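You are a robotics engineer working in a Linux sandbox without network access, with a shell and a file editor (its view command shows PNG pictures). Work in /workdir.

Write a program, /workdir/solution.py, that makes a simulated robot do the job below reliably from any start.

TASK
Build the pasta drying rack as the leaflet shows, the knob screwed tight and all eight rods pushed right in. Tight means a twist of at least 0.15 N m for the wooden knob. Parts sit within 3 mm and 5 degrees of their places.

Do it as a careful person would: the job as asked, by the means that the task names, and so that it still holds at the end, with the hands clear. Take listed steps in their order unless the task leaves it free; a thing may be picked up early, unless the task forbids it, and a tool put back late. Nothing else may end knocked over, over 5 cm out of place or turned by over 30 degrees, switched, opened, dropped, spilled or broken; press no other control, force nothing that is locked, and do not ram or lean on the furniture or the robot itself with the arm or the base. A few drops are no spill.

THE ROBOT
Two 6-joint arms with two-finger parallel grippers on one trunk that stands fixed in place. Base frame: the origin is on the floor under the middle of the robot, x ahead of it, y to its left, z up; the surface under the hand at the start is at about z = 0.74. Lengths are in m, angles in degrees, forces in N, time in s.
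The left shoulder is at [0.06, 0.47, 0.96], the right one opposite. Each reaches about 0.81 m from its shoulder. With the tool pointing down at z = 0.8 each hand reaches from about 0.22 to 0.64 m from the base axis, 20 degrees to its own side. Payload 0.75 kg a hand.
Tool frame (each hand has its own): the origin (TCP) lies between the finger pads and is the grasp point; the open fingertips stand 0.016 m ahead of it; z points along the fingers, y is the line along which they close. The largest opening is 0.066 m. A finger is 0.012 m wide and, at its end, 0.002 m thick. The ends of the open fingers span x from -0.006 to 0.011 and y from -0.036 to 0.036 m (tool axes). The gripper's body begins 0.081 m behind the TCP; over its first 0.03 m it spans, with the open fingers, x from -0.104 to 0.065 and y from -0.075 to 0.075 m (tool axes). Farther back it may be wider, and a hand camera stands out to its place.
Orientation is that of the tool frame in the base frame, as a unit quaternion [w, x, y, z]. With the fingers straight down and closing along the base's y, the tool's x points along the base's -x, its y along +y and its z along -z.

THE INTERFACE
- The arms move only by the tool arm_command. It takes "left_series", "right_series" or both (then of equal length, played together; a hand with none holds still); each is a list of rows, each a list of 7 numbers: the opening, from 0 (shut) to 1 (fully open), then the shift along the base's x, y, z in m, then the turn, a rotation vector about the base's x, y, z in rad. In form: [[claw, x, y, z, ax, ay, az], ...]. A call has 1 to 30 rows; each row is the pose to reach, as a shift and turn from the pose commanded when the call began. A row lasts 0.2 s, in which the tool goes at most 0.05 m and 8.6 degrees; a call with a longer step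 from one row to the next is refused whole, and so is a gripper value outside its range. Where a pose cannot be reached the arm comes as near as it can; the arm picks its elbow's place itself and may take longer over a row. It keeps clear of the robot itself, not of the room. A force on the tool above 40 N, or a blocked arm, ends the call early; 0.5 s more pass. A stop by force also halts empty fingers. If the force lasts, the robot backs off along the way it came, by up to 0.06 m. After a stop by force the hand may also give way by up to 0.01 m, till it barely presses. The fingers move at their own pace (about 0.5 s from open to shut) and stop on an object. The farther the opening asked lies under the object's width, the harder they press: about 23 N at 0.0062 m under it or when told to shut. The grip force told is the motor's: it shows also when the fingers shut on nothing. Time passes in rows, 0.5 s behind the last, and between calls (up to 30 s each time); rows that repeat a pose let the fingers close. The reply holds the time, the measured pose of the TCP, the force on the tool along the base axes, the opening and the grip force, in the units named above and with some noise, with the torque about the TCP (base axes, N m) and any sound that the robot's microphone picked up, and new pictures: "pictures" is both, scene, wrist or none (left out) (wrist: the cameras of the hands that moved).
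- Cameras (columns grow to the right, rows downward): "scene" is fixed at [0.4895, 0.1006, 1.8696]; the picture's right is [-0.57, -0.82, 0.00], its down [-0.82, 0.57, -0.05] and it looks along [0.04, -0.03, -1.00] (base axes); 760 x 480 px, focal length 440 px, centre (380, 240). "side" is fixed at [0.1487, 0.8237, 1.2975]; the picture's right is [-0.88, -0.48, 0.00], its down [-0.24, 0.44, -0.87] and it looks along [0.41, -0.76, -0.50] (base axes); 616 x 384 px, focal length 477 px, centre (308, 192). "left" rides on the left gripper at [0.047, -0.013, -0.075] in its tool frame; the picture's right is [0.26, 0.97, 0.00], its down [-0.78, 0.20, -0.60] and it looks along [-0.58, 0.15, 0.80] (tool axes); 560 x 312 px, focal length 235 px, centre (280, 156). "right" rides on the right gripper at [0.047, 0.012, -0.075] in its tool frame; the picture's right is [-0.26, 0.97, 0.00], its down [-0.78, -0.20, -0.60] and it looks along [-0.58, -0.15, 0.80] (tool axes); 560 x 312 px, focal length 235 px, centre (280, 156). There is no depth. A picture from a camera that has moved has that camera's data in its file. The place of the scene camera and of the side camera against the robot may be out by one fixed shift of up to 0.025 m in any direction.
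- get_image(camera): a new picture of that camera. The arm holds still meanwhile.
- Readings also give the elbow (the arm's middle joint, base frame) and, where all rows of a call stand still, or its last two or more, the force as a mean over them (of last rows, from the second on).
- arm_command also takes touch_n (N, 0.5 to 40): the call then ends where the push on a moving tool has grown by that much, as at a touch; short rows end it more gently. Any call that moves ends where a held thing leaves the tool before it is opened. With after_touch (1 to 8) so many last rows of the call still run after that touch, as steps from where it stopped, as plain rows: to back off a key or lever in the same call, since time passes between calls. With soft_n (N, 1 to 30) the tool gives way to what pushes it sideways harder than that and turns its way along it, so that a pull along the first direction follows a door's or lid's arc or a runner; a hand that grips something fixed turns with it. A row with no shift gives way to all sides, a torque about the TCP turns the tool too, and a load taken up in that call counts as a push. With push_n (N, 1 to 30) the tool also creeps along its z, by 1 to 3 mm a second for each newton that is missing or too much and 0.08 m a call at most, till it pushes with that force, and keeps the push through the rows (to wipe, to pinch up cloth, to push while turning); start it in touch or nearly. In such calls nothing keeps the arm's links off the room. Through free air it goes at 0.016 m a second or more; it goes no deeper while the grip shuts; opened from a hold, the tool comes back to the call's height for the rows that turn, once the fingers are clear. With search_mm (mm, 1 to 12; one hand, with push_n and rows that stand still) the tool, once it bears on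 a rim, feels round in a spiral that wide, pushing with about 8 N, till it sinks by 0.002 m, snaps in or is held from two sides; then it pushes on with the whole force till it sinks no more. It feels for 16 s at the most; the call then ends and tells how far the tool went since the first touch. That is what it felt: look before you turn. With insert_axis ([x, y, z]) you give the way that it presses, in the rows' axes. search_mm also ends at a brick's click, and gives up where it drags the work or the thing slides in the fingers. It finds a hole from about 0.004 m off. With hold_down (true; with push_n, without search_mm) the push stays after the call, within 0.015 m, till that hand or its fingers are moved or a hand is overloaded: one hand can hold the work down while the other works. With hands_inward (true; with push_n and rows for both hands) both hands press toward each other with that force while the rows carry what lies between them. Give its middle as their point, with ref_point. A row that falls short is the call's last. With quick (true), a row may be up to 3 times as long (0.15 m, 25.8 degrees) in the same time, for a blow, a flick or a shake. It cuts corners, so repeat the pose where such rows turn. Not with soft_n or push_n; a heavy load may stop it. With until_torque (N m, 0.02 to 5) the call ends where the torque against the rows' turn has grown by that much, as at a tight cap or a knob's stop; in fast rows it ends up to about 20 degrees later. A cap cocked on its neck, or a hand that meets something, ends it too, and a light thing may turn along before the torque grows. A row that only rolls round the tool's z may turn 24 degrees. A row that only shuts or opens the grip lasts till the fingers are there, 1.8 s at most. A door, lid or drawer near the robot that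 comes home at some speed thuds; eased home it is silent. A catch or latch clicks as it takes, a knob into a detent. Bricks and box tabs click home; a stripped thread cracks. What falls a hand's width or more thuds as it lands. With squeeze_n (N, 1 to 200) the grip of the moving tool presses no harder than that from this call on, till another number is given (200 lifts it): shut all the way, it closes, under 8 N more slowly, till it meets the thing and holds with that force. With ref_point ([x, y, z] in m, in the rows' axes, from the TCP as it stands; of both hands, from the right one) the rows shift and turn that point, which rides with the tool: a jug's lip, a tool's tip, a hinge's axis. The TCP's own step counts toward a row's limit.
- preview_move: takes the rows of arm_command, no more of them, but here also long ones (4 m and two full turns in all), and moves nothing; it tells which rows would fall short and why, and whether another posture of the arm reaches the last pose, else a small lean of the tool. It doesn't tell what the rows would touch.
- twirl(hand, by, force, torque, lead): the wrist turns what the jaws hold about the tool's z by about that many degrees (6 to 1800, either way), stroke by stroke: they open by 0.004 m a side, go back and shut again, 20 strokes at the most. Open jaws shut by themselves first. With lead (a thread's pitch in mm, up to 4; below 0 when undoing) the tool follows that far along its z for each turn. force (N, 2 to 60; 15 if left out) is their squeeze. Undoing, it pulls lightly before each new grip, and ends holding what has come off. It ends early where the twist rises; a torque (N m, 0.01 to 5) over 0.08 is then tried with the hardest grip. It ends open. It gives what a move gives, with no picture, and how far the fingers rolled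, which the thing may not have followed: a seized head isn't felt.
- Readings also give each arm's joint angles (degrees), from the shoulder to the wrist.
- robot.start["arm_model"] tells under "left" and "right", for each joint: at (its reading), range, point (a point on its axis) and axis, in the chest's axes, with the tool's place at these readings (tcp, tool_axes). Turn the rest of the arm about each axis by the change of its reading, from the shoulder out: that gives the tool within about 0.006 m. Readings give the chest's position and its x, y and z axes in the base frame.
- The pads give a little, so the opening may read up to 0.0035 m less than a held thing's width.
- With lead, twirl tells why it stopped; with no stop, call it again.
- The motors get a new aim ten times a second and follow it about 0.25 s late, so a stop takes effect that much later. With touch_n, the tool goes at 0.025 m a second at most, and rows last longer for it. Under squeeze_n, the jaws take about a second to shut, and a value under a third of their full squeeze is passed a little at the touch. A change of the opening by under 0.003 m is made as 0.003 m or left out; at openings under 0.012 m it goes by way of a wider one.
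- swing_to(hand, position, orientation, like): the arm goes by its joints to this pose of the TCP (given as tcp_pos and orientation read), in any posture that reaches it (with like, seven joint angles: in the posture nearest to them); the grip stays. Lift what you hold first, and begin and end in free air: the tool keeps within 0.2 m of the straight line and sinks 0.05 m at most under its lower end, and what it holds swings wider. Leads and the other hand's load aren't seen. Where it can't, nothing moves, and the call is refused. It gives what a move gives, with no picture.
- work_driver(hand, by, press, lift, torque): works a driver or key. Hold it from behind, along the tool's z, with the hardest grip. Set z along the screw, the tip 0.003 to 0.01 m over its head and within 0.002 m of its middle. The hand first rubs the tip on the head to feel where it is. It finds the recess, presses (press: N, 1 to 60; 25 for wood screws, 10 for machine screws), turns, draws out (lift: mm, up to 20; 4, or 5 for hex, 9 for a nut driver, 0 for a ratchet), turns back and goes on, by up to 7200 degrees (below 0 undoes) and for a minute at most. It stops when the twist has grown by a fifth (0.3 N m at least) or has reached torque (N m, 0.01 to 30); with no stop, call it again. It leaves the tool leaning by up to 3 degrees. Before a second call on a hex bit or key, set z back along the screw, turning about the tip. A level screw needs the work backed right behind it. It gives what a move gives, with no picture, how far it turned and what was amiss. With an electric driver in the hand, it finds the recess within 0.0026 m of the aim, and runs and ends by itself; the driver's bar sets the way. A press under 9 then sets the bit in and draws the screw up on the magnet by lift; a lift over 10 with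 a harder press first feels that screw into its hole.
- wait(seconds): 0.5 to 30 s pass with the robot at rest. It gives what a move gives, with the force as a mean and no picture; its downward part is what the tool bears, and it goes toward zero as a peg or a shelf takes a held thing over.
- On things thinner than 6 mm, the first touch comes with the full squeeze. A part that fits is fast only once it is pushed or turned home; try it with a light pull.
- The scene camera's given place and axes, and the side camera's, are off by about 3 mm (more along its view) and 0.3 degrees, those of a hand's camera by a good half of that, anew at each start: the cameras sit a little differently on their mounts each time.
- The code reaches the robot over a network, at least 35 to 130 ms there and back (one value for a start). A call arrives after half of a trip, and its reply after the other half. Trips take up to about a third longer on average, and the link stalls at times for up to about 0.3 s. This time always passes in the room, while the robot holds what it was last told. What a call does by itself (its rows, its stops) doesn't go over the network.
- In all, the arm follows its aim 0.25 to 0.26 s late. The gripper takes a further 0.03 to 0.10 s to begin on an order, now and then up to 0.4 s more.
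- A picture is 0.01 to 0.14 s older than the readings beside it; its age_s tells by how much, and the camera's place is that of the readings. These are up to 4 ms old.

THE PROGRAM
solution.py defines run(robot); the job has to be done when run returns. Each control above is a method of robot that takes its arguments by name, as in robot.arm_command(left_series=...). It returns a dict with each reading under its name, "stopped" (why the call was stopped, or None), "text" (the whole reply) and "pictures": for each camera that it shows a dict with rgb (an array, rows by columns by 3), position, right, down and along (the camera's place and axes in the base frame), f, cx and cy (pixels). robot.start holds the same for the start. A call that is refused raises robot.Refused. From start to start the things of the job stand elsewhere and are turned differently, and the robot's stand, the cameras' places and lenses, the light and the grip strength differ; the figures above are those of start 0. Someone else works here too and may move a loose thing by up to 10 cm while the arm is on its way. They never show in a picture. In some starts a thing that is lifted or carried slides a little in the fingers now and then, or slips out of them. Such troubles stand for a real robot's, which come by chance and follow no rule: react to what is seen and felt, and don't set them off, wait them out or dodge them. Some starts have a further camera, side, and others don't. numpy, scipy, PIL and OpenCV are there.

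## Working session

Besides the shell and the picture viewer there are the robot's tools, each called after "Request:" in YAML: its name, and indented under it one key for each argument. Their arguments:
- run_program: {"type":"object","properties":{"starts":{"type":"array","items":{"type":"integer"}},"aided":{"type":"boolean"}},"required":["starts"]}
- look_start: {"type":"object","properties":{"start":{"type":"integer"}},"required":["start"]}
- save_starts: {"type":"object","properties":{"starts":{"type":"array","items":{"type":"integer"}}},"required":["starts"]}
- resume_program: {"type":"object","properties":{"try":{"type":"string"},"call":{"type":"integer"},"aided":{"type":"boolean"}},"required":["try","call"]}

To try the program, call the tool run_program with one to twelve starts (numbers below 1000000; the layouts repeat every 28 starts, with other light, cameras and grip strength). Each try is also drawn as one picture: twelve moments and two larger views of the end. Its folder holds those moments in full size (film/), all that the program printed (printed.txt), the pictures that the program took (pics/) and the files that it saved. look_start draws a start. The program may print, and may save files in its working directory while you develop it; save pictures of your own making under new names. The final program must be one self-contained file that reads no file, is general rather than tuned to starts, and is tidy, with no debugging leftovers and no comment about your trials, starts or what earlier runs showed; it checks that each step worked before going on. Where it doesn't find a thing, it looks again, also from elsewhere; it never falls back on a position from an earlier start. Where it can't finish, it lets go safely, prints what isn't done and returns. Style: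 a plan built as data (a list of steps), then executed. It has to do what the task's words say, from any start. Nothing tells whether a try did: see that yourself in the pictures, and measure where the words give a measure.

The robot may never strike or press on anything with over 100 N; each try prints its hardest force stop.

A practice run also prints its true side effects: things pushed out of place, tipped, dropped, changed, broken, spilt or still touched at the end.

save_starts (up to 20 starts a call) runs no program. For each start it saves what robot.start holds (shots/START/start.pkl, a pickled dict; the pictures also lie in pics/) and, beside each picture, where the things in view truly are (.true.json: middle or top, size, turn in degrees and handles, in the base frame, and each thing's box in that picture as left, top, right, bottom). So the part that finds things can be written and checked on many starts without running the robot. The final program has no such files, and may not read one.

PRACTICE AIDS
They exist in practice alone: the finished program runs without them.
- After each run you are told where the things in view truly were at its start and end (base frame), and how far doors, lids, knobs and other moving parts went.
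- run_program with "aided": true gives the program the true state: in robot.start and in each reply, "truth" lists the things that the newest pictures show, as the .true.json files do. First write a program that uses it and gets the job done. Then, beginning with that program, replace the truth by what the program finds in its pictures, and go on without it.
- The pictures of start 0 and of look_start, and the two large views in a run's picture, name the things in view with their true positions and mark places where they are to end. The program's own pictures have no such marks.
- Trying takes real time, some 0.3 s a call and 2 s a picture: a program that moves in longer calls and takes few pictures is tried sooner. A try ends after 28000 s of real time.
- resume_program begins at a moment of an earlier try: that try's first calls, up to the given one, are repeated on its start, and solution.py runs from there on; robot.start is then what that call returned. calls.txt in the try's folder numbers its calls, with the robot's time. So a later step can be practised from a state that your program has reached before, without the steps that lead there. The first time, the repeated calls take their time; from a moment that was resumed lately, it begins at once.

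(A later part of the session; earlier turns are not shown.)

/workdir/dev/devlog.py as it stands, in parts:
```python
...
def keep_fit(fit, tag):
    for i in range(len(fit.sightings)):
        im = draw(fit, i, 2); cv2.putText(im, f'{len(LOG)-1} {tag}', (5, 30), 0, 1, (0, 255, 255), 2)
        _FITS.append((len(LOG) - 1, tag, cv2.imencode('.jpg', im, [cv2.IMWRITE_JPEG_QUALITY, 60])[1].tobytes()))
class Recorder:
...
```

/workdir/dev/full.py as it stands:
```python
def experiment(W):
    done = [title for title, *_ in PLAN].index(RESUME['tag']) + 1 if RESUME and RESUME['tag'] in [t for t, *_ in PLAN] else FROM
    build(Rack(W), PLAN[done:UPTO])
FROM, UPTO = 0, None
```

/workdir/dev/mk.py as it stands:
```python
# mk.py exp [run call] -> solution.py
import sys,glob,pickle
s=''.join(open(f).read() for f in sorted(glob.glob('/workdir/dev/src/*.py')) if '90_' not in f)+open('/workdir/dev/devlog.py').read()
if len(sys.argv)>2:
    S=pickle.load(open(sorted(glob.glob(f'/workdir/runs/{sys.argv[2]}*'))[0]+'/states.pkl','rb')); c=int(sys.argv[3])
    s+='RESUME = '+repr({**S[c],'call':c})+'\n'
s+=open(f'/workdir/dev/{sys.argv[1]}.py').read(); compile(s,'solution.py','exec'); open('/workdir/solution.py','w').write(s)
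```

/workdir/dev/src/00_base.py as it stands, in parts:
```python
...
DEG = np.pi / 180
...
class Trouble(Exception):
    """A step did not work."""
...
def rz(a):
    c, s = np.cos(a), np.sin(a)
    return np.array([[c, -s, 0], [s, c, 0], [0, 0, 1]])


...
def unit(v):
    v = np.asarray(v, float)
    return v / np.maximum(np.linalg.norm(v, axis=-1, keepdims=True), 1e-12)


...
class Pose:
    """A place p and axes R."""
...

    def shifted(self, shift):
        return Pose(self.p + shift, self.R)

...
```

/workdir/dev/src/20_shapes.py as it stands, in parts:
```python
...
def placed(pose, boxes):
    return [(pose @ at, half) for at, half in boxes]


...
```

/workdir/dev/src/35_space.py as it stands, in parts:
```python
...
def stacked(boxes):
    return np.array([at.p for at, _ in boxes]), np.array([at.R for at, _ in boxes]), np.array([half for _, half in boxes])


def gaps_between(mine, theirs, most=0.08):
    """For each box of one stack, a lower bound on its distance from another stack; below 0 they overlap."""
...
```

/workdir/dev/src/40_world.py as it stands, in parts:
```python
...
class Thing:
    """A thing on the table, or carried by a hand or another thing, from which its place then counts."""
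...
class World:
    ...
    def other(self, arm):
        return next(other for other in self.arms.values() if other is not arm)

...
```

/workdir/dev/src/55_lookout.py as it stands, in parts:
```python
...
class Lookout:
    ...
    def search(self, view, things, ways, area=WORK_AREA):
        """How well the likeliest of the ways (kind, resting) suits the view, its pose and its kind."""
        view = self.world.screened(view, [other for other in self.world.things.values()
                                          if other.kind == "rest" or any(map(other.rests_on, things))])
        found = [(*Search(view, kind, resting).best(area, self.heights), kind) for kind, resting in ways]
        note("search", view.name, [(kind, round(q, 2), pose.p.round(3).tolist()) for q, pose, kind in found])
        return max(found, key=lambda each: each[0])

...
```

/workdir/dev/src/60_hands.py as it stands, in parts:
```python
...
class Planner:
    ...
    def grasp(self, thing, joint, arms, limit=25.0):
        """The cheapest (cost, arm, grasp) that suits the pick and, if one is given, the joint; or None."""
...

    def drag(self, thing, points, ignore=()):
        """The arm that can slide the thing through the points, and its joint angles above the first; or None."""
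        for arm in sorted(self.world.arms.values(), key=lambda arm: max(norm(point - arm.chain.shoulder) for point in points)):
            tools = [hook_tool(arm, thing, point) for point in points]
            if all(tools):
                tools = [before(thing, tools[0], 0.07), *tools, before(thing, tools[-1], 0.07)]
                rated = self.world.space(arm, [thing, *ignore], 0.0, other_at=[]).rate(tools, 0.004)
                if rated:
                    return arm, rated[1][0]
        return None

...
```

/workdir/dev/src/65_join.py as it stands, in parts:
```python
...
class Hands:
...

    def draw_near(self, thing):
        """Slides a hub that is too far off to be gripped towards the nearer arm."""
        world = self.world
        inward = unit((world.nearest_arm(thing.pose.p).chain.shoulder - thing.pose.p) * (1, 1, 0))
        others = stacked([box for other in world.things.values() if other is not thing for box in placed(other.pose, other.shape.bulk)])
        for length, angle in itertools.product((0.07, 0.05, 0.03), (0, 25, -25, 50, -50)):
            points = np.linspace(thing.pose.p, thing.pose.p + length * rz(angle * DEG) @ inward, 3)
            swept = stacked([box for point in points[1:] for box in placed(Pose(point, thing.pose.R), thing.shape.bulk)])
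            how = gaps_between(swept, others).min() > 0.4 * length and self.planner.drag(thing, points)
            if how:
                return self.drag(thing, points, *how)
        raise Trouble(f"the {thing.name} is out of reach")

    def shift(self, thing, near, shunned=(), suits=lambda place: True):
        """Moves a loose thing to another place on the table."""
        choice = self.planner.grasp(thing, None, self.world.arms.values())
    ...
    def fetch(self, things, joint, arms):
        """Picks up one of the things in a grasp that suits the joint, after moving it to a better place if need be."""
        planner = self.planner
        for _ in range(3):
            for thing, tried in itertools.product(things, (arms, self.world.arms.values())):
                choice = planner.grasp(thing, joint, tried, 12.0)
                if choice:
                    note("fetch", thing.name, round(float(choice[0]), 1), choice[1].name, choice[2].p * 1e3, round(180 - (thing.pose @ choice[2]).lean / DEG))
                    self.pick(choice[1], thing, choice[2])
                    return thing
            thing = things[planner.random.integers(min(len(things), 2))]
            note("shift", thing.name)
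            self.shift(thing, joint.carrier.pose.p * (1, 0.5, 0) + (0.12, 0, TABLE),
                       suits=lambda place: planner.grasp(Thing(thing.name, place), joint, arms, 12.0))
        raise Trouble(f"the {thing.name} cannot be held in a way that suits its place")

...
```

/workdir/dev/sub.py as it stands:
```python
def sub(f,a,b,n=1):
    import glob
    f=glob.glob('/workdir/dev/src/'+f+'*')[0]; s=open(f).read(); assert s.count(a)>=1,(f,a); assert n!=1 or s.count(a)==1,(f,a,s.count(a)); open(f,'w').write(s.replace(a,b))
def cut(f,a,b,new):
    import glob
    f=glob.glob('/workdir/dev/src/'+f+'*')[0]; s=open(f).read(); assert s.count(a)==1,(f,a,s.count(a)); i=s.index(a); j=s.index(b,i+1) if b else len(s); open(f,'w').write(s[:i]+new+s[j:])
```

View /workdir/shots/13/pics/000_scene.png

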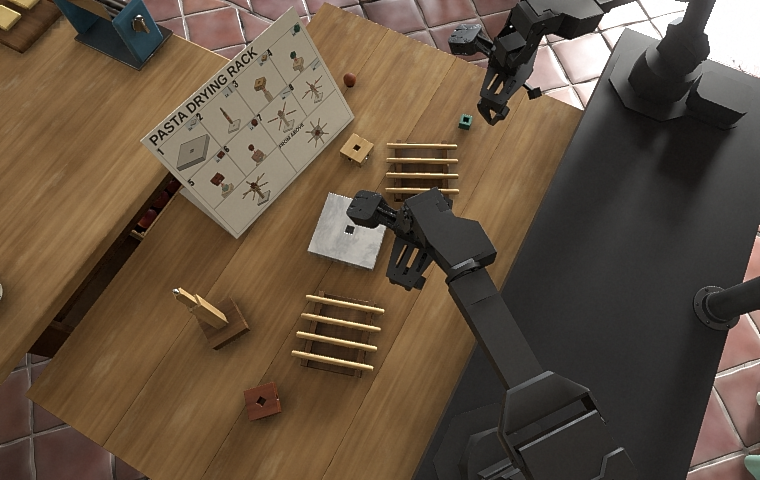

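```bash
cd /workdir/dev; python3 - <<'E'
from sub import *
cut('65','    def draw_near','    def shift','''    def draw_near(self, thing):
        """Slides a hub that is too far off to be gripped to where it can be."""
        world, planner, pose = self.world, self.planner, thing.pose
        others = stacked([box for other in world.things.values() if other is not thing for box in placed(other.pose, other.shape.bulk)])
        room = min(0.018, gaps_between(stacked(placed(pose, thing.shape.bulk)), others).min() - 0.003)
        for length, angle, arm in itertools.product((0.06, 0.09, 0.13), (0, 20, -20, 40, -40, 60, -60), world.arms.values()):
            way = rz(angle * DEG) @ unit((arm.chain.shoulder - pose.p) * (1, 1, 0))
            points = np.linspace(pose.p, pose.p + length * way, 4)
            swept = stacked([box for point in points[1:] for box in placed(Pose(point, pose.R), thing.shape.bulk)])
            how = gaps_between(swept, others).min() > room and planner.drag(thing, points)
            if how and planner.grasp_at(thing, Pose(points[-1], pose.R), None, [arm], 3.0):
                return self.drag(thing, points, *how)
        raise Trouble(f"the {thing.name} is out of reach")

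''')
sub('65','planner.grasp(Thing(thing.name, place), joint, arms, 12.0)','planner.grasp_at(thing, place, joint, arms, 12.0)')
sub('60','''    def drag(self''','''    def grasp_at(self, thing, place, *conditions):
        """The cheapest grasp if the thing lay at the place."""
        was = thing.carrier, thing.place
        thing.carrier, thing.place = None, place
        choice = self.grasp(thing, *conditions)
        thing.carrier, thing.place = was
        return choice

    def drag(self''')
E
(OMP_NUM_THREADS=1 timeout 570 python3 dry.py 0,13 0 > /tmp/d0.txt 2>&1 &  OMP_NUM_THREADS=1 timeout 570 python3 dry.py 18,26 0 > /tmp/d1.txt 2>&1; wait); cat /tmp/d0.txt /tmp/d1.txt | grep -v "^The rack\|^Stopped" | cut -c1-300;  python3 mk.py full
```

```text
0 cpu 30 sim 936 calls 368 pics 190 foot [0.32 0.07] [[]] ['pale hub'] fetch [('knob', 3.3)] vant [] set()
13 cpu 40 sim 940 calls 378 pics 190 foot [0.32 0.11] [[]] ['pale hub'] fetch [('knob', 6.2), ('rod 5', 3.1)] vant [8.9] set()
18 cpu 41 sim 922 calls 364 pics 190 foot [0.32 0.07] [[]] ['pale hub'] fetch [] vant [8.1] set()
26 cpu 35 sim 948 calls 383 pics 192 foot [ 0.32 -0.07] [[]] ['pale hub', 'dark hub'] fetch [] vant [7.4] set()
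```

```bash
cd /workdir/dev; echo "ATTEMPTS = 4" >> full.py; sed -i 's/IMWRITE_JPEG_QUALITY, 60/IMWRITE_JPEG_QUALITY, 50/' devlog.py; python3 mk.py full
```

```text
(no output)
```

Request:
run_program:
  starts: [0,4,13,17,20,2]
  aided: true

```text
start 0: the program ran to its end; ended at 1856 s after 963 calls; force stops 0; side effects: none; picture: runs/028_start0/film.png
truly, at the start (base frame, m): marble foot middle [0.481, 0.09, 0.752], turned 59.0 degrees; square post middle [0.815, 0.269, 0.886], turned -117.0 degrees; pale hub middle [0.668, 0.109, 0.753], turned -173.0 degrees; green spacer middle [0.557, -0.363, 0.751], turned 119.0 degrees; dark hub middle [0.697, 0.429, 0.753], turned -40.0 degrees; rod middle [0.529, 0.435, 0.76], turned -93.0 degrees; rod middle [0.527, 0.395, 0.76], turned -93.0 degrees; rod middle [0.525, 0.355, 0.76], turned -93.0 degrees; rod middle [0.523, 0.315, 0.76], turned -93.0 degrees; rod middle [0.559, -0.163, 0.76], turned -113.0 degrees; rod middle [0.544, -0.2, 0.76], turned -113.0 degrees; rod middle [0.528, -0.237, 0.76], turned -113.0 degrees; rod middle [0.513, -0.273, 0.76], turned -113.0 degrees; wooden knob middle [0.766, -0.37, 0.755], turned -179.0 degrees; rod rest middle [0.536, -0.218, 0.749], turned -113.0 degrees; rod rest middle [0.526, 0.375, 0.749], turned -93.0 degrees
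truly, at the end (base frame, m): marble foot middle [0.329, 0.068, 0.752], turned 53.0 degrees; square post middle [0.329, 0.068, 0.88], turned 143.0 degrees; pale hub middle [0.329, 0.068, 0.942], turned 52.0 degrees; green spacer middle [0.33, 0.068, 0.966], turned 53.0 degrees; dark hub middle [0.33, 0.068, 0.99], turned 7.0 degrees; rod middle [0.427, 0.078, 0.986], turned 96.0 degrees; rod middle [0.316, 0.17, 0.984], turned -171.0 degrees; rod middle [0.253, 0.129, 0.939], turned -128.0 degrees; rod middle [0.394, 0.148, 0.764], turned 150.0 degrees; rod middle [0.27, -0.01, 0.938], turned -37.0 degrees; rod middle [0.41, 0.01, 0.938], turned 53.0 degrees; rod middle [0.345, -0.029, 0.986], turned 8.0 degrees; rod middle [0.229, 0.054, 0.986], turned -81.0 degrees; wooden knob middle [0.329, 0.068, 1.018], turned -146.0 degrees; rod rest middle [0.526, 0.375, 0.749], turned -93.0 degrees
^^^^^^^^^^^^^^^^^^^^^^^^^^^^^^^^^^^^^
  File "solution.py", line 2396, in experiment
    build(Rack(W), PLAN[done:UPTO])
    ~~~~~^^^^^^^^^^^^^^^^^^^^^^^^^^
  File "solution.py", line 2284, in build
    trouble = carry_out(rack, *step)
  File "solution.py", line 2273, in carry_out
    action(rack, *arguments)
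    ~~~~~~^^^^^^^^^^^^^^^^^^
  File "solution.py", line 2208, in inspect
    note("inspect", rod.name, round(fit.match.get(rod.name, 0), 2), np.array(joint.misfit(rod, rod.seat)) * (1e3, 1e3, 1 / DEG))
                    ^^^^^^^^
AttributeError: 'NoneType' object has no attribute 'name'

start 4: the program ran to its end; ended at 2046 s after 983 calls; force stops 0; side effects: none; picture: runs/028_start4/film.png
truly, at the start (base frame, m): marble foot middle [0.531, -0.014, 0.752], turned 7.0 degrees; square post middle [0.638, 0.296, 0.886], turned -91.0 degrees; pale hub middle [0.608, -0.231, 0.753], turned 36.0 degrees; green spacer middle [0.545, -0.327, 0.751], turned -60.0 degrees; dark hub middle [0.671, 0.164, 0.753], turned -64.0 degrees; rod middle [0.463, 0.279, 0.76], turned -92.0 degrees; rod middle [0.462, 0.239, 0.76], turned -92.0 degrees; rod middle [0.46, 0.199, 0.76], turned -92.0 degrees; rod middle [0.458, 0.16, 0.76], turned -92.0 degrees; rod middle [0.411, -0.182, 0.76], turned -85.0 degrees; rod middle [0.415, -0.222, 0.76], turned -85.0 degrees; rod middle [0.418, -0.262, 0.76], turned -85.0 degrees; rod middle [0.421, -0.302, 0.76], turned -85.0 degrees; wooden knob middle [0.515, -0.528, 0.755], turned -64.0 degrees; rod rest middle [0.416, -0.242, 0.749], turned -85.0 degrees; rod rest middle [0.461, 0.219, 0.749], turned -92.0 degrees
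truly, at the end (base frame, m): marble foot middle [0.322, -0.091, 0.752], turned -9.0 degrees; square post middle [0.322, -0.091, 0.88], turned 171.0 degrees; pale hub middle [0.323, -0.091, 0.942], turned 79.0 degrees; green spacer middle [0.323, -0.091, 0.966], turned 169.0 degrees; dark hub middle [0.322, -0.091, 0.99], turned -55.0 degrees; rod middle [0.404, -0.036, 0.986], turned 125.0 degrees; rod middle [0.266, -0.01, 0.986], turned -147.0 degrees; rod middle [0.227, -0.072, 0.938], turned -103.0 degrees; rod middle [0.342, 0.005, 0.938], turned 169.0 degrees; rod middle [0.304, -0.188, 0.938], turned -17.0 degrees; rod middle [0.42, -0.107, 0.938], turned 74.0 degrees; rod middle [0.379, -0.172, 0.986], turned 35.0 degrees; rod middle [0.244, -0.15, 0.986], turned -54.0 degrees; wooden knob middle [0.322, -0.091, 1.018], turned -113.0 degrees; rod rest middle [0.418, -0.253, 0.749], turned -83.0 degrees
The rack is built.

start 13: the program ran to its end; ended at 651 s after 293 calls; force stops 0; side effects: none; picture: runs/028_start13/film.png
truly, at the start (base frame, m): marble foot middle [0.529, 0.174, 0.752], turned 12.0 degrees; square post middle [0.661, 0.485, 0.886], turned -119.0 degrees; pale hub middle [0.619, -0.017, 0.753], turned 86.0 degrees; green spacer middle [0.422, -0.217, 0.751], turned 12.0 degrees; dark hub middle [0.501, 0.578, 0.753], turned 45.0 degrees; rod middle [0.417, 0.443, 0.76], turned -73.0 degrees; rod middle [0.429, 0.405, 0.76], turned -73.0 degrees; rod middle [0.441, 0.367, 0.76], turned -73.0 degrees; rod middle [0.453, 0.329, 0.76], turned -73.0 degrees; rod middle [0.429, 0.009, 0.76], turned -63.0 degrees; rod middle [0.447, -0.027, 0.76], turned -63.0 degrees; rod middle [0.466, -0.063, 0.76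], turned -63.0 degrees; rod middle [0.484, -0.098, 0.76], turned -63.0 degrees; wooden knob middle [0.737, -0.189, 0.755], turned -109.0 degrees; rod rest middle [0.457, -0.045, 0.749], turned -63.0 degrees; rod rest middle [0.435, 0.386, 0.749], turned -73.0 degrees
truly, at the end (base frame, m): marble foot middle [0.304, 0.099, 0.752], turned 19.0 degrees; square post middle [0.304, 0.099, 0.88], turned 19.0 degrees; pale hub middle [0.304, 0.099, 0.942], turned -160.0 degrees; green spacer middle [0.304, 0.1, 0.966], turned 19.0 degrees; dark hub middle [0.304, 0.1, 0.99], turned 64.0 degrees; rod middle [0.417, 0.443, 0.76], turned -73.0 degrees; rod middle [0.429, 0.405, 0.76], turned -73.0 degrees; rod middle [0.441, 0.367, 0.76], turned -73.0 degrees; rod middle [0.453, 0.329, 0.76], turned -73.0 degrees; rod middle [0.429, 0.009, 0.76], turned -63.0 degrees; rod middle [0.447, -0.027, 0.76], turned -63.0 degrees; rod middle [0.466, -0.063, 0.76], turned -63.0 degrees; rod middle [0.48, -0.1, 0.76], turned -62.0 degrees; wooden knob middle [0.737, -0.189, 0.755], turned -109.0 degrees; rod rest middle [0.435, 0.386, 0.749], turned -73.0 degrees
Stopped: the knob is out of reach. Not done: set the knob on the post; screw the knob tight; push rod 1 into the pale hub; push rod 2 into the pale hub; push rod 3 into the pale hub; push rod 4 into the pale hub; push rod 1 into the dark hub; push rod 2 into the dark hub; push rod 3 into the dark hub; push rod 4 into the dark hub; check the rods.

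start 17: the program ran to its end; ended at 2340 s after 1216 calls; force stops 0; side effects: none; picture: runs/028_start17/film.png
truly, at the start (base frame, m): marble foot middle [0.533, 0.077, 0.752], turned 148.0 degrees; square post middle [0.77, 0.233, 0.886], turned -63.0 degrees; pale hub middle [0.479, -0.084, 0.753], turned 88.0 degrees; green spacer middle [0.755, -0.407, 0.751], turned -179.0 degrees; dark hub middle [0.756, 0.415, 0.753], turned -125.0 degrees; rod middle [0.504, 0.405, 0.76], turned -89.0 degrees; rod middle [0.504, 0.365, 0.76], turned -89.0 degrees; rod middle [0.504, 0.325, 0.76], turned -89.0 degrees; rod middle [0.505, 0.285, 0.76], turned -89.0 degrees; rod middle [0.507, -0.219, 0.76], turned -126.0 degrees; rod middle [0.483, -0.251, 0.76], turned -126.0 degrees; rod middle [0.46, -0.283, 0.76], turned -126.0 degrees; rod middle [0.436, -0.315, 0.76], turned -126.0 degrees; wooden knob middle [0.689, -0.371, 0.755], turned -85.0 degrees; rod rest middle [0.471, -0.267, 0.749], turned -126.0 degrees; rod rest middle [0.504, 0.345, 0.749], turned -89.0 degrees
truly, at the end (base frame, m): marble foot middle [0.35, 0.092, 0.752], turned 142.0 degrees; square post middle [0.35, 0.092, 0.88], turned -128.0 degrees; pale hub middle [0.35, 0.092, 0.942], turned 141.0 degrees; green spacer middle [0.35, 0.093, 0.966], turned -129.0 degrees; dark hub middle [0.35, 0.092, 0.99], turned -173.0 degrees; rod middle [0.448, 0.102, 0.986], turned 97.0 degrees; rod middle [0.337, 0.19, 0.986], turned -171.0 degrees; rod middle [0.273, 0.156, 0.938], turned -138.0 degrees; rod middle [0.411, 0.17, 0.938], turned 143.0 degrees; rod middle [0.286, 0.016, 0.938], turned -129.0 degrees; rod middle [0.427, 0.031, 0.938], turned -129.0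 degrees; rod middle [0.365, -0.005, 0.986], turned -172.0 degrees; rod middle [0.252, 0.082, 0.987], turned 96.0 degrees; wooden knob middle [0.35, 0.092, 1.018], turned -11.0 degrees; rod rest middle [0.504, 0.344, 0.749], turned -90.0 degrees
The rack is built.

start 20: the program ran to its end; ended at 1928 s after 1023 calls; force stops 0; side effects: none; picture: runs/028_start20/film.png
truly, at the start (base frame, m): marble foot middle [0.593, 0.068, 0.752], turned 126.0 degrees; square post middle [0.687, 0.382, 0.886], turned -83.0 degrees; pale hub middle [0.376, 0.037, 0.753], turned 38.0 degrees; green spacer middle [0.435, -0.039, 0.751], turned -24.0 degrees; dark hub middle [0.766, 0.534, 0.753], turned 119.0 degrees; rod middle [0.469, 0.388, 0.76], turned -105.0 degrees; rod middle [0.458, 0.349, 0.76], turned -105.0 degrees; rod middle [0.448, 0.31, 0.76], turned -105.0 degrees; rod middle [0.437, 0.272, 0.76], turned -105.0 degrees; rod middle [0.544, -0.156, 0.76], turned -93.0 degrees; rod middle [0.542, -0.196, 0.76], turned -93.0 degrees; rod middle [0.54, -0.236, 0.76], turned -93.0 degrees; rod middle [0.537, -0.276, 0.76], turned -93.0 degrees; wooden knob middle [0.673, -0.316, 0.755], turned -82.0 degrees; rod rest middle [0.453, 0.33, 0.749], turned -105.0 degrees
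truly, at the end (base frame, m): marble foot middle [0.357, 0.144, 0.752], turned 124.0 degrees; square post middle [0.357, 0.144, 0.88], turned -56.0 degrees; pale hub middle [0.358, 0.144, 0.942], turned -56.0 degrees; green spacer middle [0.357, 0.144, 0.966], turned -56.0 degrees; dark hub middle [0.358, 0.144, 0.99], turned 79.0 degrees; rod middle [0.26, 0.161, 0.986], turned -101.0 degrees; rod middle [0.375, 0.241, 0.986], turned 170.0 degrees; rod middle [0.441, 0.197, 0.939], turned 122.0 degrees; rod middle [0.302, 0.226, 0.938], turned -145.0 degrees; rod middle [0.414, 0.06, 0.938], turned -58.0 degrees; rod middle [0.275, 0.09, 0.938], turned -56.0 degrees; rod middle [0.339, 0.047, 0.986], turned -14.0 degrees; rod middle [0.454, 0.125, 0.987], turned -104.0 degrees; wooden knob middle [0.357, 0.144, 1.018], turned -63.0 degrees; rod rest middle [0.453, 0.328, 0.749], turned -106.0 degrees
The rack is built.

start 2: the program ran to its end; ended at 570 s after 277 calls; force stops 0; side effects: none; picture: runs/028_start2/film.png
truly, at the start (base frame, m): marble foot middle [0.376, 0.097, 0.752], turned 90.0 degrees; square post middle [0.789, 0.274, 0.886], turned -80.0 degrees; pale hub middle [0.541, 0.068, 0.753], turned 116.0 degrees; green spacer middle [0.643, -0.374, 0.751], turned 167.0 degrees; dark hub middle [0.522, 0.425, 0.753], turned -30.0 degrees; rod middle [0.442, 0.331, 0.76], turned -94.0 degrees; rod middle [0.44, 0.291, 0.76], turned -94.0 degrees; rod middle [0.437, 0.251, 0.76], turned -94.0 degrees; rod middle [0.434, 0.211, 0.76], turned -94.0 degrees; rod middle [0.479, -0.184, 0.76], turned -103.0 degrees; rod middle [0.47, -0.223, 0.76], turned -103.0 degrees; rod middle [0.461, -0.262, 0.76], turned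 -103.0 degrees; rod middle [0.452, -0.301, 0.76], turned -103.0 degrees; wooden knob middle [0.771, -0.317, 0.755], turned -101.0 degrees; rod rest middle [0.466, -0.242, 0.749], turned -103.0 degrees; rod rest middle [0.438, 0.271, 0.749], turned -94.0 degrees
truly, at the end (base frame, m): marble foot middle [0.376, 0.097, 0.752], turned 90.0 degrees; square post middle [0.377, 0.096, 0.88], turned -180.0 degrees; pale hub middle [0.377, 0.097, 0.942], turned 90.0 degrees; green spacer middle [0.376, 0.097, 0.966], turned -179.0 degrees; dark hub middle [0.377, 0.096, 0.99], turned -45.0 degrees; rod middle [0.442, 0.331, 0.76], turned -94.0 degrees; rod middle [0.44, 0.291, 0.76], turned -94.0 degrees; rod middle [0.437, 0.251, 0.76], turned -94.0 degrees; rod middle [0.434, 0.211, 0.76], turned -94.0 degrees; rod middle [0.479, -0.184, 0.76], turned -103.0 degrees; rod middle [0.47, -0.223, 0.76], turned -103.0 degrees; rod middle [0.461, -0.262, 0.76], turned -103.0 degrees; rod middle [0.452, -0.301, 0.76], turned -103.0 degrees; wooden knob middle [0.771, -0.317, 0.755], turned -101.0 degrees; rod rest middle [0.438, 0.271, 0.749], turned -94.0 degrees
Stopped: the knob is out of reach. Not done: set the knob on the post; screw the knob tight; push rod 1 into the pale hub; push rod 2 into the pale hub; push rod 3 into the pale hub; push rod 4 into the pale hub; push rod 1 into the dark hub; push rod 2 into the dark hub; push rod 3 into the dark hub; push rod 4 into the dark hub; check the rods.
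```

```bash
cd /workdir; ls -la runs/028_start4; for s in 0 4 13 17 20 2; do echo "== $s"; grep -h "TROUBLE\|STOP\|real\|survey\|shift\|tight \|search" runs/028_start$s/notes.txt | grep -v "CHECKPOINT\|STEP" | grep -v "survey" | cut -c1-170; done
```

```text
total 27448
drwxr-xr-x  4 agent agent     4096 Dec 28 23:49 .
drwxr-xr-x 35 agent agent     4096 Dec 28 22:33 ..
-rw-r--r--  1 agent agent    23233 Jan  1  1970 calls.txt
drwxr-xr-x  2 agent agent     4096 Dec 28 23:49 film
-rw-r--r--  1 agent agent  1525745 Jan  1  1970 film.png
-rw-r--r--  1 agent agent 10540221 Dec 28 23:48 fits.pkl
-rw-r--r--  1 agent agent 15250337 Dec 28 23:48 log.pkl
-rw-r--r--  1 agent agent    77411 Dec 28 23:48 notes.txt
drwxr-xr-x  2 agent agent    28672 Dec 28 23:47 pics
-rw-r--r--  1 agent agent       19 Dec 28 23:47 printed.txt
-rw-r--r--  1 agent agent   297285 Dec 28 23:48 servo.pkl
-rw-r--r--  1 agent agent   122918 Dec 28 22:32 solution.py
-rw-r--r--  1 agent agent   202747 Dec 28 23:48 states.pkl
== 0
[104] shift pale hub
[405] STOP arm_command stopped in row 5 (left hand): the torque grew by the amount asked; the commanded pose is now the measured one
[411] tight [ -0.6   -0.09 237.21]
[718] TROUBLE the rod 2 does not go right home
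[945] TROUBLE the rod 4 is not in its place
[953] search scene [('rod', np.float64(1.31), [0.39, 0.149, 0.746])]
[963] real 4287 cpu 255 sim 1855.8
== 4
[339] STOP arm_command stopped in row 5 (right hand): the torque grew by the amount asked; the commanded pose is now the measured one
[345] tight [ -0.33   0.42 237.41]
[490] TROUBLE swing_to was refused: it found no way there; nothing moved
[720] TROUBLE the rod 1 and its place are not both to be seen
[891] TROUBLE the rod 4 is not where it was
[982] real 4523 cpu 294 sim 2045.9
== 13
[103] shift pale hub
[141] TROUBLE swing_to was refused: it found no way there; nothing moved
[269] shift knob
[269] TROUBLE the knob is out of reach
[280] shift knob
[280] TROUBLE the knob is out of reach
[286] shift knob
[286] TROUBLE the knob is out of reach
[292] shift knob
[292] TROUBLE the knob is out of reach
[292] real 1288 cpu 115 sim 648.9
== 17
[525] STOP arm_command stopped in row 5 (left hand): the torque grew by the amount asked; the commanded pose is now the measured one
[532] tight [ -0.92  -0.15 238.32]
[1047] TROUBLE swing_to was refused: it found no way there; nothing moved
[1215] real 5191 cpu 306 sim 2340.0
== 20
[459] STOP arm_command stopped in row 5 (left hand): the torque grew by the amount asked; the commanded pose is now the measured one
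[465] tight [ -1.2   -0.84 237.74]
[584] TROUBLE swing_to was refused: it found no way there; nothing moved
[846] TROUBLE the rod 6 does not go in
[1022] real 4207 cpu 244 sim 1928.4
== 2
[40] search scene [('knob', np.float64(0.73), [0.43, 0.047, 0.764])]
[42] search left [('knob', np.float64(0.65), [0.422, 0.053, 0.764])]
[44] search left [('knob', np.float64(0.64), [0.422, 0.054, 0.764])]
[46] search left [('knob', np.float64(0.59), [0.416, 0.172, 0.764])]
[48] search right [('knob', np.float64(0.56), [0.508, 0.08, 0.74])]
[50] search left [('knob', np.float64(0.57), [0.744, 0.301, 0.74])]
[52] search right [('knob', np.float64(1.25), [0.767, -0.314, 0.74])]
[255] shift knob
[255] TROUBLE the knob is out of reach
[265] shift knob
[265] TROUBLE the knob is out of reach
[271] shift knob
[271] TROUBLE the knob is out of reach
[277] shift knob
[277] TROUBLE the knob is out of reach
[277] real 1123 cpu 99 sim 568.5
```

View /workdir/runs/028_start4/film.png

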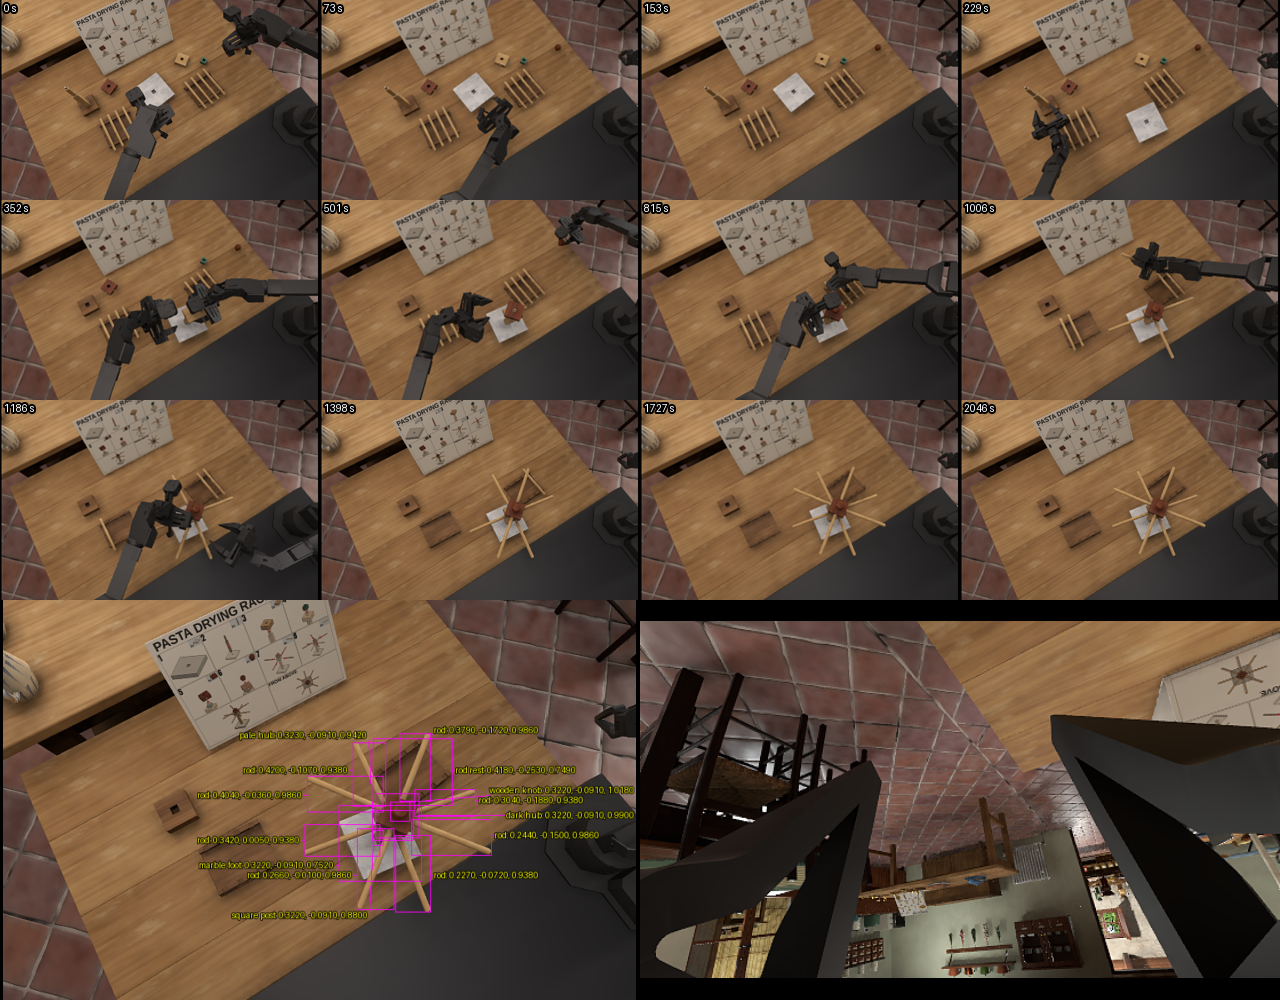

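```bash
cd /workdir; cat > dev/nt.py <<'E'
# nt.py run a b [regex to drop]
import sys,re,glob
f=sorted(glob.glob(f'/workdir/runs/{sys.argv[1]}*'))[0]+'/notes.txt'; a,b=int(sys.argv[2]),int(sys.argv[3]); drop=sys.argv[4] if len(sys.argv)>4 else 'CHECKPOINT'
for l in open(f):
    m=re.match(r'\[(\d+)\]',l)
    if m and a<=int(m[1])<=b and not re.search(drop,l):
        l=re.sub(r'np\.(float64|str_)\(([^)]*)\)',r'\2',l.rstrip()); l=re.sub(r'(\d\.\d{3})\d+',r'\1',l); l=re.sub(r"[',]","",l); l=re.sub(r' +',' ',l); l=re.sub(r'(?<![\d.])(-?)0\.',r'\1.',l)
        if 'locate' in l: l=re.sub(r'(?<=\)) (spacer|post|pale hub|dark hub|foot): \(([.\d]+) (\d+) \[[^\]]*\]\)',r' \1:\2',l)
        print(l[:200])
E
python3 dev/nt.py 028_start0 640 722 'CHECKP|settle'
```

```text
[641] locate [left right] 1 {rod 2: (.79 97 [-1.0 -.1 -.7 .0 -.4 .1]) dark hub:.75 pale hub:.77 spacer:.92 post:.9 foot:.92}
[641] misfit 3.7 2.0 .5
[645] locate [left right] 1 {rod 2: (.77 95 [-3.0 .0 .5 -.0 -.1 -.1]) dark hub:.73 pale hub:.76 spacer:.92 post:.88 foot:.93}
[645] misfit .5 .5 .1
[648] locate [left right] 2.0 {rod 2: (.8 83 [2.0 -.0 -.4 .0 .3 -.1]) dark hub:.74 pale hub:.72 spacer:.92 post:.9 foot:.91}
[648] enter 1 True -2.3 .6 1.3 ([.311 .189 .99] -171.0 90)
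[651] locate [left right] 2.0 {rod 2: (.75 80 [.7 -.0 -.1 -.0 -.5 -.1]) dark hub:.68 pale hub:.72 spacer:.9 post:.9 foot:.93}
[651] enter 2 True -6.5 .6 1.0 ([.309 .188 .99] -171.0 90)
[654] locate [left right] 2.0 {rod 2: (.78 77 [.4 .1 .2 -.0 -.7 -.2]) dark hub:.75 pale hub:.74 spacer:.93 post:.88 foot:.93}
[654] pushed [8.21 .63 4.02] ([.313 .176 .99] -170.0 91) ([.329 .077 .881] 144.0 3)
[657] locate [left right] 2.0 {rod 2: (.8 67 [-.2 .1 .4 .1 1.2 .7]) dark hub:.81 pale hub:.75 spacer:.91 post:.87 foot:.94}
[657] pushed [6.6 1.52 4.25] ([.317 .167 .993] -171.0 90) ([.33 .073 .881] 144.0 5)
[660] locate [left right] 2.0 {rod 2: (.8 58 [-1.3 .0 .3 .1 1.9 .5]) dark hub:.86 pale hub:.78 spacer:.9 post:.87 foot:.9}
[660] pushed [4.8 .96 4.61] ([.321 .158 .996] -172.0 88) ([.333 .069 .881] 144.0 7)
[664] locate [left right] 2.0 {rod 2: (.49 59 [.0 -.0 1.2 -2.0 2.0 .0]) dark hub:.63 pale hub:.71 spacer:.82 post:.65 foot:.9}
[664] locate [left right] 6.0 {rod 2: (.6 72 [-.0 -.0 3.3 -2.9 3.0 .0]) dark hub:.64 pale hub:.7 spacer:.81 post:.62 foot:.84}
[664] shortfall rod 2 [3.55 .04 4.12] ([.312 .184 .983] -169.0 95)
[665] vantage right 5.8
[670] locate [left] 1.5 {rod 2: (.72 83 [.2 .2 -3.1 2.1 -1.9 -.0]) dark hub:.89 post:.86 foot:.67}
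[672] locate [left] 1.5 {rod 2: (.64 61 [-.0 -.1 -.6 .6 -.6 .0]) dark hub:.9 post:.79 foot:.68}
[674] locate [left] .7 {rod 2: (.6 45 [.0 -.0 .0 .1 -.1 .0]) dark hub:.93 post:.83 foot:.86}
[675] closed rod 2 10.8 23.0 [ .78 -.12 -.81] ([.313 .184 .983] -169.0 95)
[678] locate [left right] 2.0 {rod 2: (.78 91 [-3.2 -.5 1.5 -.1 4.6 .0]) dark hub:.85 pale hub:.77 spacer:.84 post:.94 foot:.76}
[678] pushed [.98 1.36 5.79] ([.313 .181 .984] -169.0 95) ([.328 .081 .88] 144.0 1)
[682] locate [left right] 2.0 {rod 2: (.67 118 [2.1 1.5 1.4 1.7 -2.8 .3]) dark hub:.85 pale hub:.8 spacer:.87 post:.82 foot:.65}
[682] shortfall rod 2 [1.71 .22 2.73] ([.313 .184 .983] -169.0 95)
[683] vantage right 4.7
[687] locate [left] 1.5 {rod 2: (.79 94 [-.1 -.0 3.2 .8 -1.0 -.0]) dark hub:.93 post:.76 foot:.68}
[689] locate [left] 1.5 {rod 2: (.65 63 [-.1 -.1 -5.0 .6 -.9 .0]) dark hub:.91 post:.8 foot:.7}
[693] locate [left] .7 {rod 2: (.62 47 [-.1 .1 .0 .4 .4 .0]) dark hub:.92 post:.86 foot:.81}
[694] closed rod 2 10.8 23.3 [ .76 .09 -.73] ([.315 .185 .984] -170.0 95)
[697] locate [left right] 2.0 {rod 2: (.84 104 [-3.7 -.5 .9 -.4 4.3 .2]) dark hub:.86 pale hub:.8 spacer:.84 post:.89 foot:.75}
[697] pushed [1.69 .86 4.9 ] ([.314 .183 .984] -170.0 94) ([.328 .082 .88] 143.0 0)
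[701] locate [left right] 2.0 {rod 2: (.77 149 [.8 .6 1.5 .4 -.7 .0]) dark hub:.85 pale hub:.77 spacer:.84 post:.81 foot:.72}
[701] shortfall rod 2 [2.83 .22 4.03] ([.314 .184 .983] -170.0 95)
[702] vantage right 4.4
[706] locate [left] 1.5 {rod 2: (.76 88 [-.0 .0 -5.0 1.2 -2.0 -.0]) dark hub:.92 post:.7 foot:.71}
[708] locate [left] 1.5 {rod 2: (.7 65 [.1 -.0 2.1 .5 -.7 .0]) dark hub:.93 post:.77 foot:.8}
[712] locate [left] .7 {rod 2: (.63 47 [-.0 -.0 .0 .2 -.5 .0]) dark hub:.92 post:.83 foot:.82}
[713] closed rod 2 10.8 23.2 [ .84 -.27 -.91] ([.314 .184 .983] -170.0 95)
[716] locate [left right] 2.0 {rod 2: (.81 104 [-4.4 -.4 .2 .1 4.4 -.1]) dark hub:.88 pale hub:.79 spacer:.81 post:.9 foot:.9}
[716] pushed [3.09 .83 5.36] ([.315 .182 .984] -170.0 95) ([.328 .081 .88] 143.0 1)
[718] TROUBLE the rod 2 does not go right home
```

```bash
cd /workdir; cat > dev/rods.py <<'E'
import sys,re,glob
for r in sys.argv[1:]:
  for d in sorted(glob.glob(f'/workdir/runs/{r}*')):
    print('==',d[-16:]); out=None
    for l in open(d+'/notes.txt'):
        l=re.sub(r'np\.(float64|str_)\(([^)]*)\)',r'\2',l.rstrip()); m=re.match(r'\[(\d+)\] (\S+) ?(.*)',l)
        if not m: continue
        c,k,t=m.groups(); n=[float(x) for x in re.findall(r'-?\d+\.?\d*(?:e-?\d+)?',t)]
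        if k=='STEP':
            if out: print(out)
            out=f'{c}' if 'rod' in t and 'push' in t else None
        elif out is None: continue
        elif k=='fetch': out+=f' {t.split()[3][0]} g{n[-2]:.0f} t{n[-1]:.0f}|'
        elif k=='misfit': out+='m'
        elif k=='enter': out+=f' e{n[1]:.0f}/{n[3]:.1f}'
        elif k=='pushed': out+=f' p{n[0]:.1f}/{n[2]:.1f}/'+(f'{n[-1]:.0f}' if not t.endswith('None') else '')
        elif k=='shortfall': out+=f' S{n[1]:.1f}/{n[3]:.1f}'
        elif k=='TROUBLE': out+=' T!'
E
python3 dev/rods.py 028_start0 028_start4 028_start17 028_start20
```

```text
== /runs/028_start0
411 l g-24 t10|mm e-8/5.7 p9.2/6.0/2 S2.0/5.1 p0.5/3.4/1 S0.2/5.7
463 r g22 t20|mmmm e-9/1.7 p5.4/2.7/3 p3.2/5.8/5 p2.8/6.0/7 S0.1/2.5
523 l g-24 t10|mm e-6/2.5 p0.7/1.7/2 S-0.3/1.3
559 r g22 t20|mm e-6/1.9 p11.7/2.6/3 p11.3/2.7/5 S0.0/1.8
600 l g-24 t10|mm e-0/3.4 e0/3.7mmm e-2/1.3 e-6/1.0 p8.2/4.0/3 p6.6/4.2/5 p4.8/4.6/7 S3.5/4.1 p1.0/5.8/1 S1.7/2.7 p1.7/4.9/0 S2.8/4.0 p3.1/5.4/1 T! S-0.1/0.5
730 r g22 t20|mmmm e9/3.9 e6/4.3mmmm e-6/3.6 p11.6/3.7/6 p11.5/4.0/8 S0.1/2.0
841 l g-24 t10|mmm e-10/0.1 p-0.3/1.9/2 S-0.6/1.9
877 r g22 t20|mmm e-3/2.3 e-8/1.3 p8.5/2.7/3 p8.6/3.5/4 S0.0/1.8
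== /runs/028_start4
345 l g-22 t20|mm e-1/2.6 e-6/1.9 p8.4/2.6/2 p14.6/3.2/4 S-0.2/2.7
383 r g24 t10|mmm e-6/2.5 p3.0/1.8/2 p3.5/2.1/3 S0.1/2.4
431 l g-22 t20|mmm e-11/0.4 p0.6/1.0/1 S0.9/1.5
474 r g24 t10| T!mm e-0/2.6 e0/2.5mm e-4/1.2 p1.4/1.4/2 p1.5/2.2/2 S2.0/2.7 p-0.1/3.5/0 S1.2/2.7
565 l g-24 t10|mm e-2/2.6 e-9/0.5 p5.4/1.7/2 p1.4/2.8/3 p1.6/3.3/4 S1.8/1.8 p-0.1/3.7/3 S-0.1/2.2
631 r g24 t10|mmm e-12/0.3 p-0.5/0.3/0 S0.6/2.1
680 l g-24 t10|mmm e2/4.2 e-0/3.9 T!mmm e-11/0.4 p5.3/0.9/2 p3.0/1.2/3 p3.6/1.9/3 S0.0/1.5
768 r g23 t10|mmm e-4/2.2 e-6/2.1 p1.0/2.7/2 p0.5/2.6/3 S-0.4/1.4
== runs/028_start17
532 l g-24 t10|mmmm e-10/0.4 p0.8/0.7/0 S3.4/1.8 p0.1/2.1/0 S0.2/2.1
598 r g-22 t20|mmm e1/4.2 e0/4.1mmmm e-1/3.4 e-2/2.9mmm e-1/3.1 e-1/2.7mmmm e-11/0.6 p0.9/1.4/1 S0.1/2.4
741 l g-25 t0|mmm e-12/0.5 p2.9/1.3/1 p1.2/2.0/2 p1.6/2.2/3 S4.3/2.3 p-0.6/3.4/0 S3.1/2.6 p0.3/3.3/1 S1.0/2.8
831 r g-22 t20|mmmm e-0/0.8 e-6/2.0 p2.5/1.9/2 p2.3/1.7/2 S0.1/1.9
893 l g-24 t10|mmm e-0/2.9 e-0/3.2mm e-0/3.1 e-1/3.5mmmm e-2/2.8 e-6/3.1 p1.6/2.1/2 p1.7/2.2/3 S1.3/1.8
988 r g-22 t20|mm e-0/2.5 e-12/0.5 p4.3/1.7/1 p3.2/3.0/3 p2.8/3.2/3 S0.8/1.9
1032 l g-24 t10| T!mmmm e-12/0.1 p0.4/0.4/1 S-0.4/2.3
1099 r g-22 t20|mmm e-7/1.2 p5.1/2.2/2 p5.1/3.1/3 S1.2/2.5
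== runs/028_start20
465 l g-24 t10|mm e-6/2.2 p4.5/1.4/2 p4.2/1.7/4 S0.0/1.4
505 r g22 t20|mmmm e-10/0.6 p5.3/0.3/3 p5.2/2.3/3 S0.1/3.1
564 l g-24 t10| T!mm e-9/0.7 p0.5/1.5/1 S0.5/2.2
617 r g22 t20|mm e-6/2.1 p4.1/3.1/4 p5.4/2.6/5 S0.1/2.4
652 l g-24 t10|mm e2/3.9 e-10/2.0 p4.5/3.9/1 p4.5/3.5/3 S0.1/2.4
689 r g-3 t20|mm e-1/2.8 e1/3.2mmmm e-1/2.5 e-1/2.9mmmm e-0/2.6 e-1/2.7mmm e1/2.6 e-0/2.7 T!mmmm e-2/2.7 e-10/0.6 p2.4/2.0/2 p1.3/2.8/3 p-0.1/2.8/3 S1.1/2.2
913 l g-24 t10|mm e-10/0.4 p2.6/1.4/2 p2.8/2.8/3 S0.1/2.4
949 r g-25 t0|mmmm e-6/0.6 p1.7/1.5/2 p0.8/1.4/3 S-0.0/1.2
```

```bash
cd /workdir; python3 dev/nt.py 028_start0 912 963 'CHECKP|settle' | cut -c1-150; python3 - <<'E'
import pickle,numpy as np
np.set_printoptions(precision=3,suppress=True,linewidth=200)
L=pickle.load(open('/workdir/runs/028_start0/log.pkl','rb'))
last=None
for i,(n,k,r) in enumerate(L):
    if i>520 and 'truth' in r:
        c=[t['centre'] for t in r['truth'] if t['name']=='rod' and np.hypot(t['centre'][0]-.41,t['centre'][1]-.15)<.07]
        if c and c!=last: print(i,n,c); last=c
E
```

```text
[912] locate [right left] 2.0 {rod 5: (.81 68 [.0 -.0 .0 -.0 -.3 -.0]) dark hub:.67 pale hub:.63 spacer:.84 post:.88 foot:.88}
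[912] enter 2 True -7.9 .5 1.3 ([.231 .052 .99] -82.0 90)
[915] locate [right left] 2.0 {rod 5: (.81 71 [.0 -.0 .1 .1 .3 .2]) dark hub:.71 pale hub:.6 spacer:.84 post:.8 foot:.9}
[915] pushed [8.52 .21 2.72] ([.24 .056 .992] -82.0 90) ([.335 .069 .881] 142.0 3)
[918] locate [right left] 2.0 {rod 5: (.76 72 [.0 -.1 .1 .2 .5 .4]) dark hub:.72 pale hub:.62 spacer:.78 post:.8 foot:.87}
[918] pushed [8.55 .61 3.51] ([.247 .058 .994] -83.0 89) ([.339 .07 .881] 142.0 4)
[922] locate [right left] 2.0 {rod 5: (.74 72 [.0 .0 -.0 -1.4 -1.2 -.0]) dark hub:.59 pale hub:.63 spacer:.82 post:.66 foot:.77}
[922] shortfall rod 5 [.04 .02 1.83] ([.229 .054 .986] -81.0 93)
[922] STEP check the rods 1732.3 237
[934] locate [left left right right] 2.0 {rod 1: (.72 59 [.1 .0 .6 .5 -.0 -.0]) rod 2: (.35 52 [-.0 -.0 .0 -.4 -.4 -.0]) rod 3: (.68 106 [.0 -.1 -1.2 
[934] inspect rod 4 .14 [1.98 .2 .5 ]
[934] inspect rod 3 .68 [-1.51 .07 1.92]
[934] inspect rod 8 .79 [-2.1 .08 2.13]
[934] inspect rod 7 .63 [.74 .04 3.74]
[934] inspect rod 6 .68 [2.52 .13 2.19]
[934] inspect rod 1 .72 [-.04 .05 1.83]
[934] inspect rod 2 .35 [. .04 .82]
[934] inspect rod 5 .65 [-.03 .1 2.55]
[936] vantage left 4.7
[939] locate [left] 2.0 {rod 4: (.19 11 [-.2 -.0 -2.0 -.2 .2 .0]) pale hub:.73 spacer:.75 dark hub:.72 post:.68 foot:.96}
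[939] locate [left] 6.0 {rod 4: (.2 11 [-.2 -.0 -2.0 -.1 .3 .0]) pale hub:.72 spacer:.76 dark hub:.73 post:.66 foot:.97}
[942] vantage right 11.0
[945] locate [right] 2.0 {rod 4: (.17 10 [-.2 -.0 -3.5 -.8 .0 .0]) pale hub:.85 spacer:.92 dark hub:.79 post:.92 foot:.94}
[945] locate [right] 6.0 {rod 4: (.21 12 [-.2 -.0 -2.0 -.6 1.2 .0]) pale hub:.84 spacer:.92 dark hub:.79 post:.91 foot:.93}
[945] TROUBLE the rod 4 is not in its place
[952] review foot 1.35
[953] search scene [(rod 1.31 [.39 .149 .746])]
[963] locate [left left right right] 2.0 {rod 1: (.71 90 [-.0 -.0 -.0 .2 .9 .0]) rod 2: (.49 96 [.0 -.0 -.0 -.4 2.1 -.0]) rod 3: (.67 105 [-.0 .0 -.2 
[963] Traceback (most recent call last):
[963] real 4287 cpu 255 sim 1855.8
521 arm_command [[0.391, 0.159, 0.765]]
810 arm_command [[0.391, 0.156, 0.764]]
811 arm_command [[0.392, 0.155, 0.764]]
819 arm_command [[0.393, 0.15, 0.764]]
820 arm_command [[0.394, 0.147, 0.764]]
829 arm_command [[0.394, 0.148, 0.764]]
```

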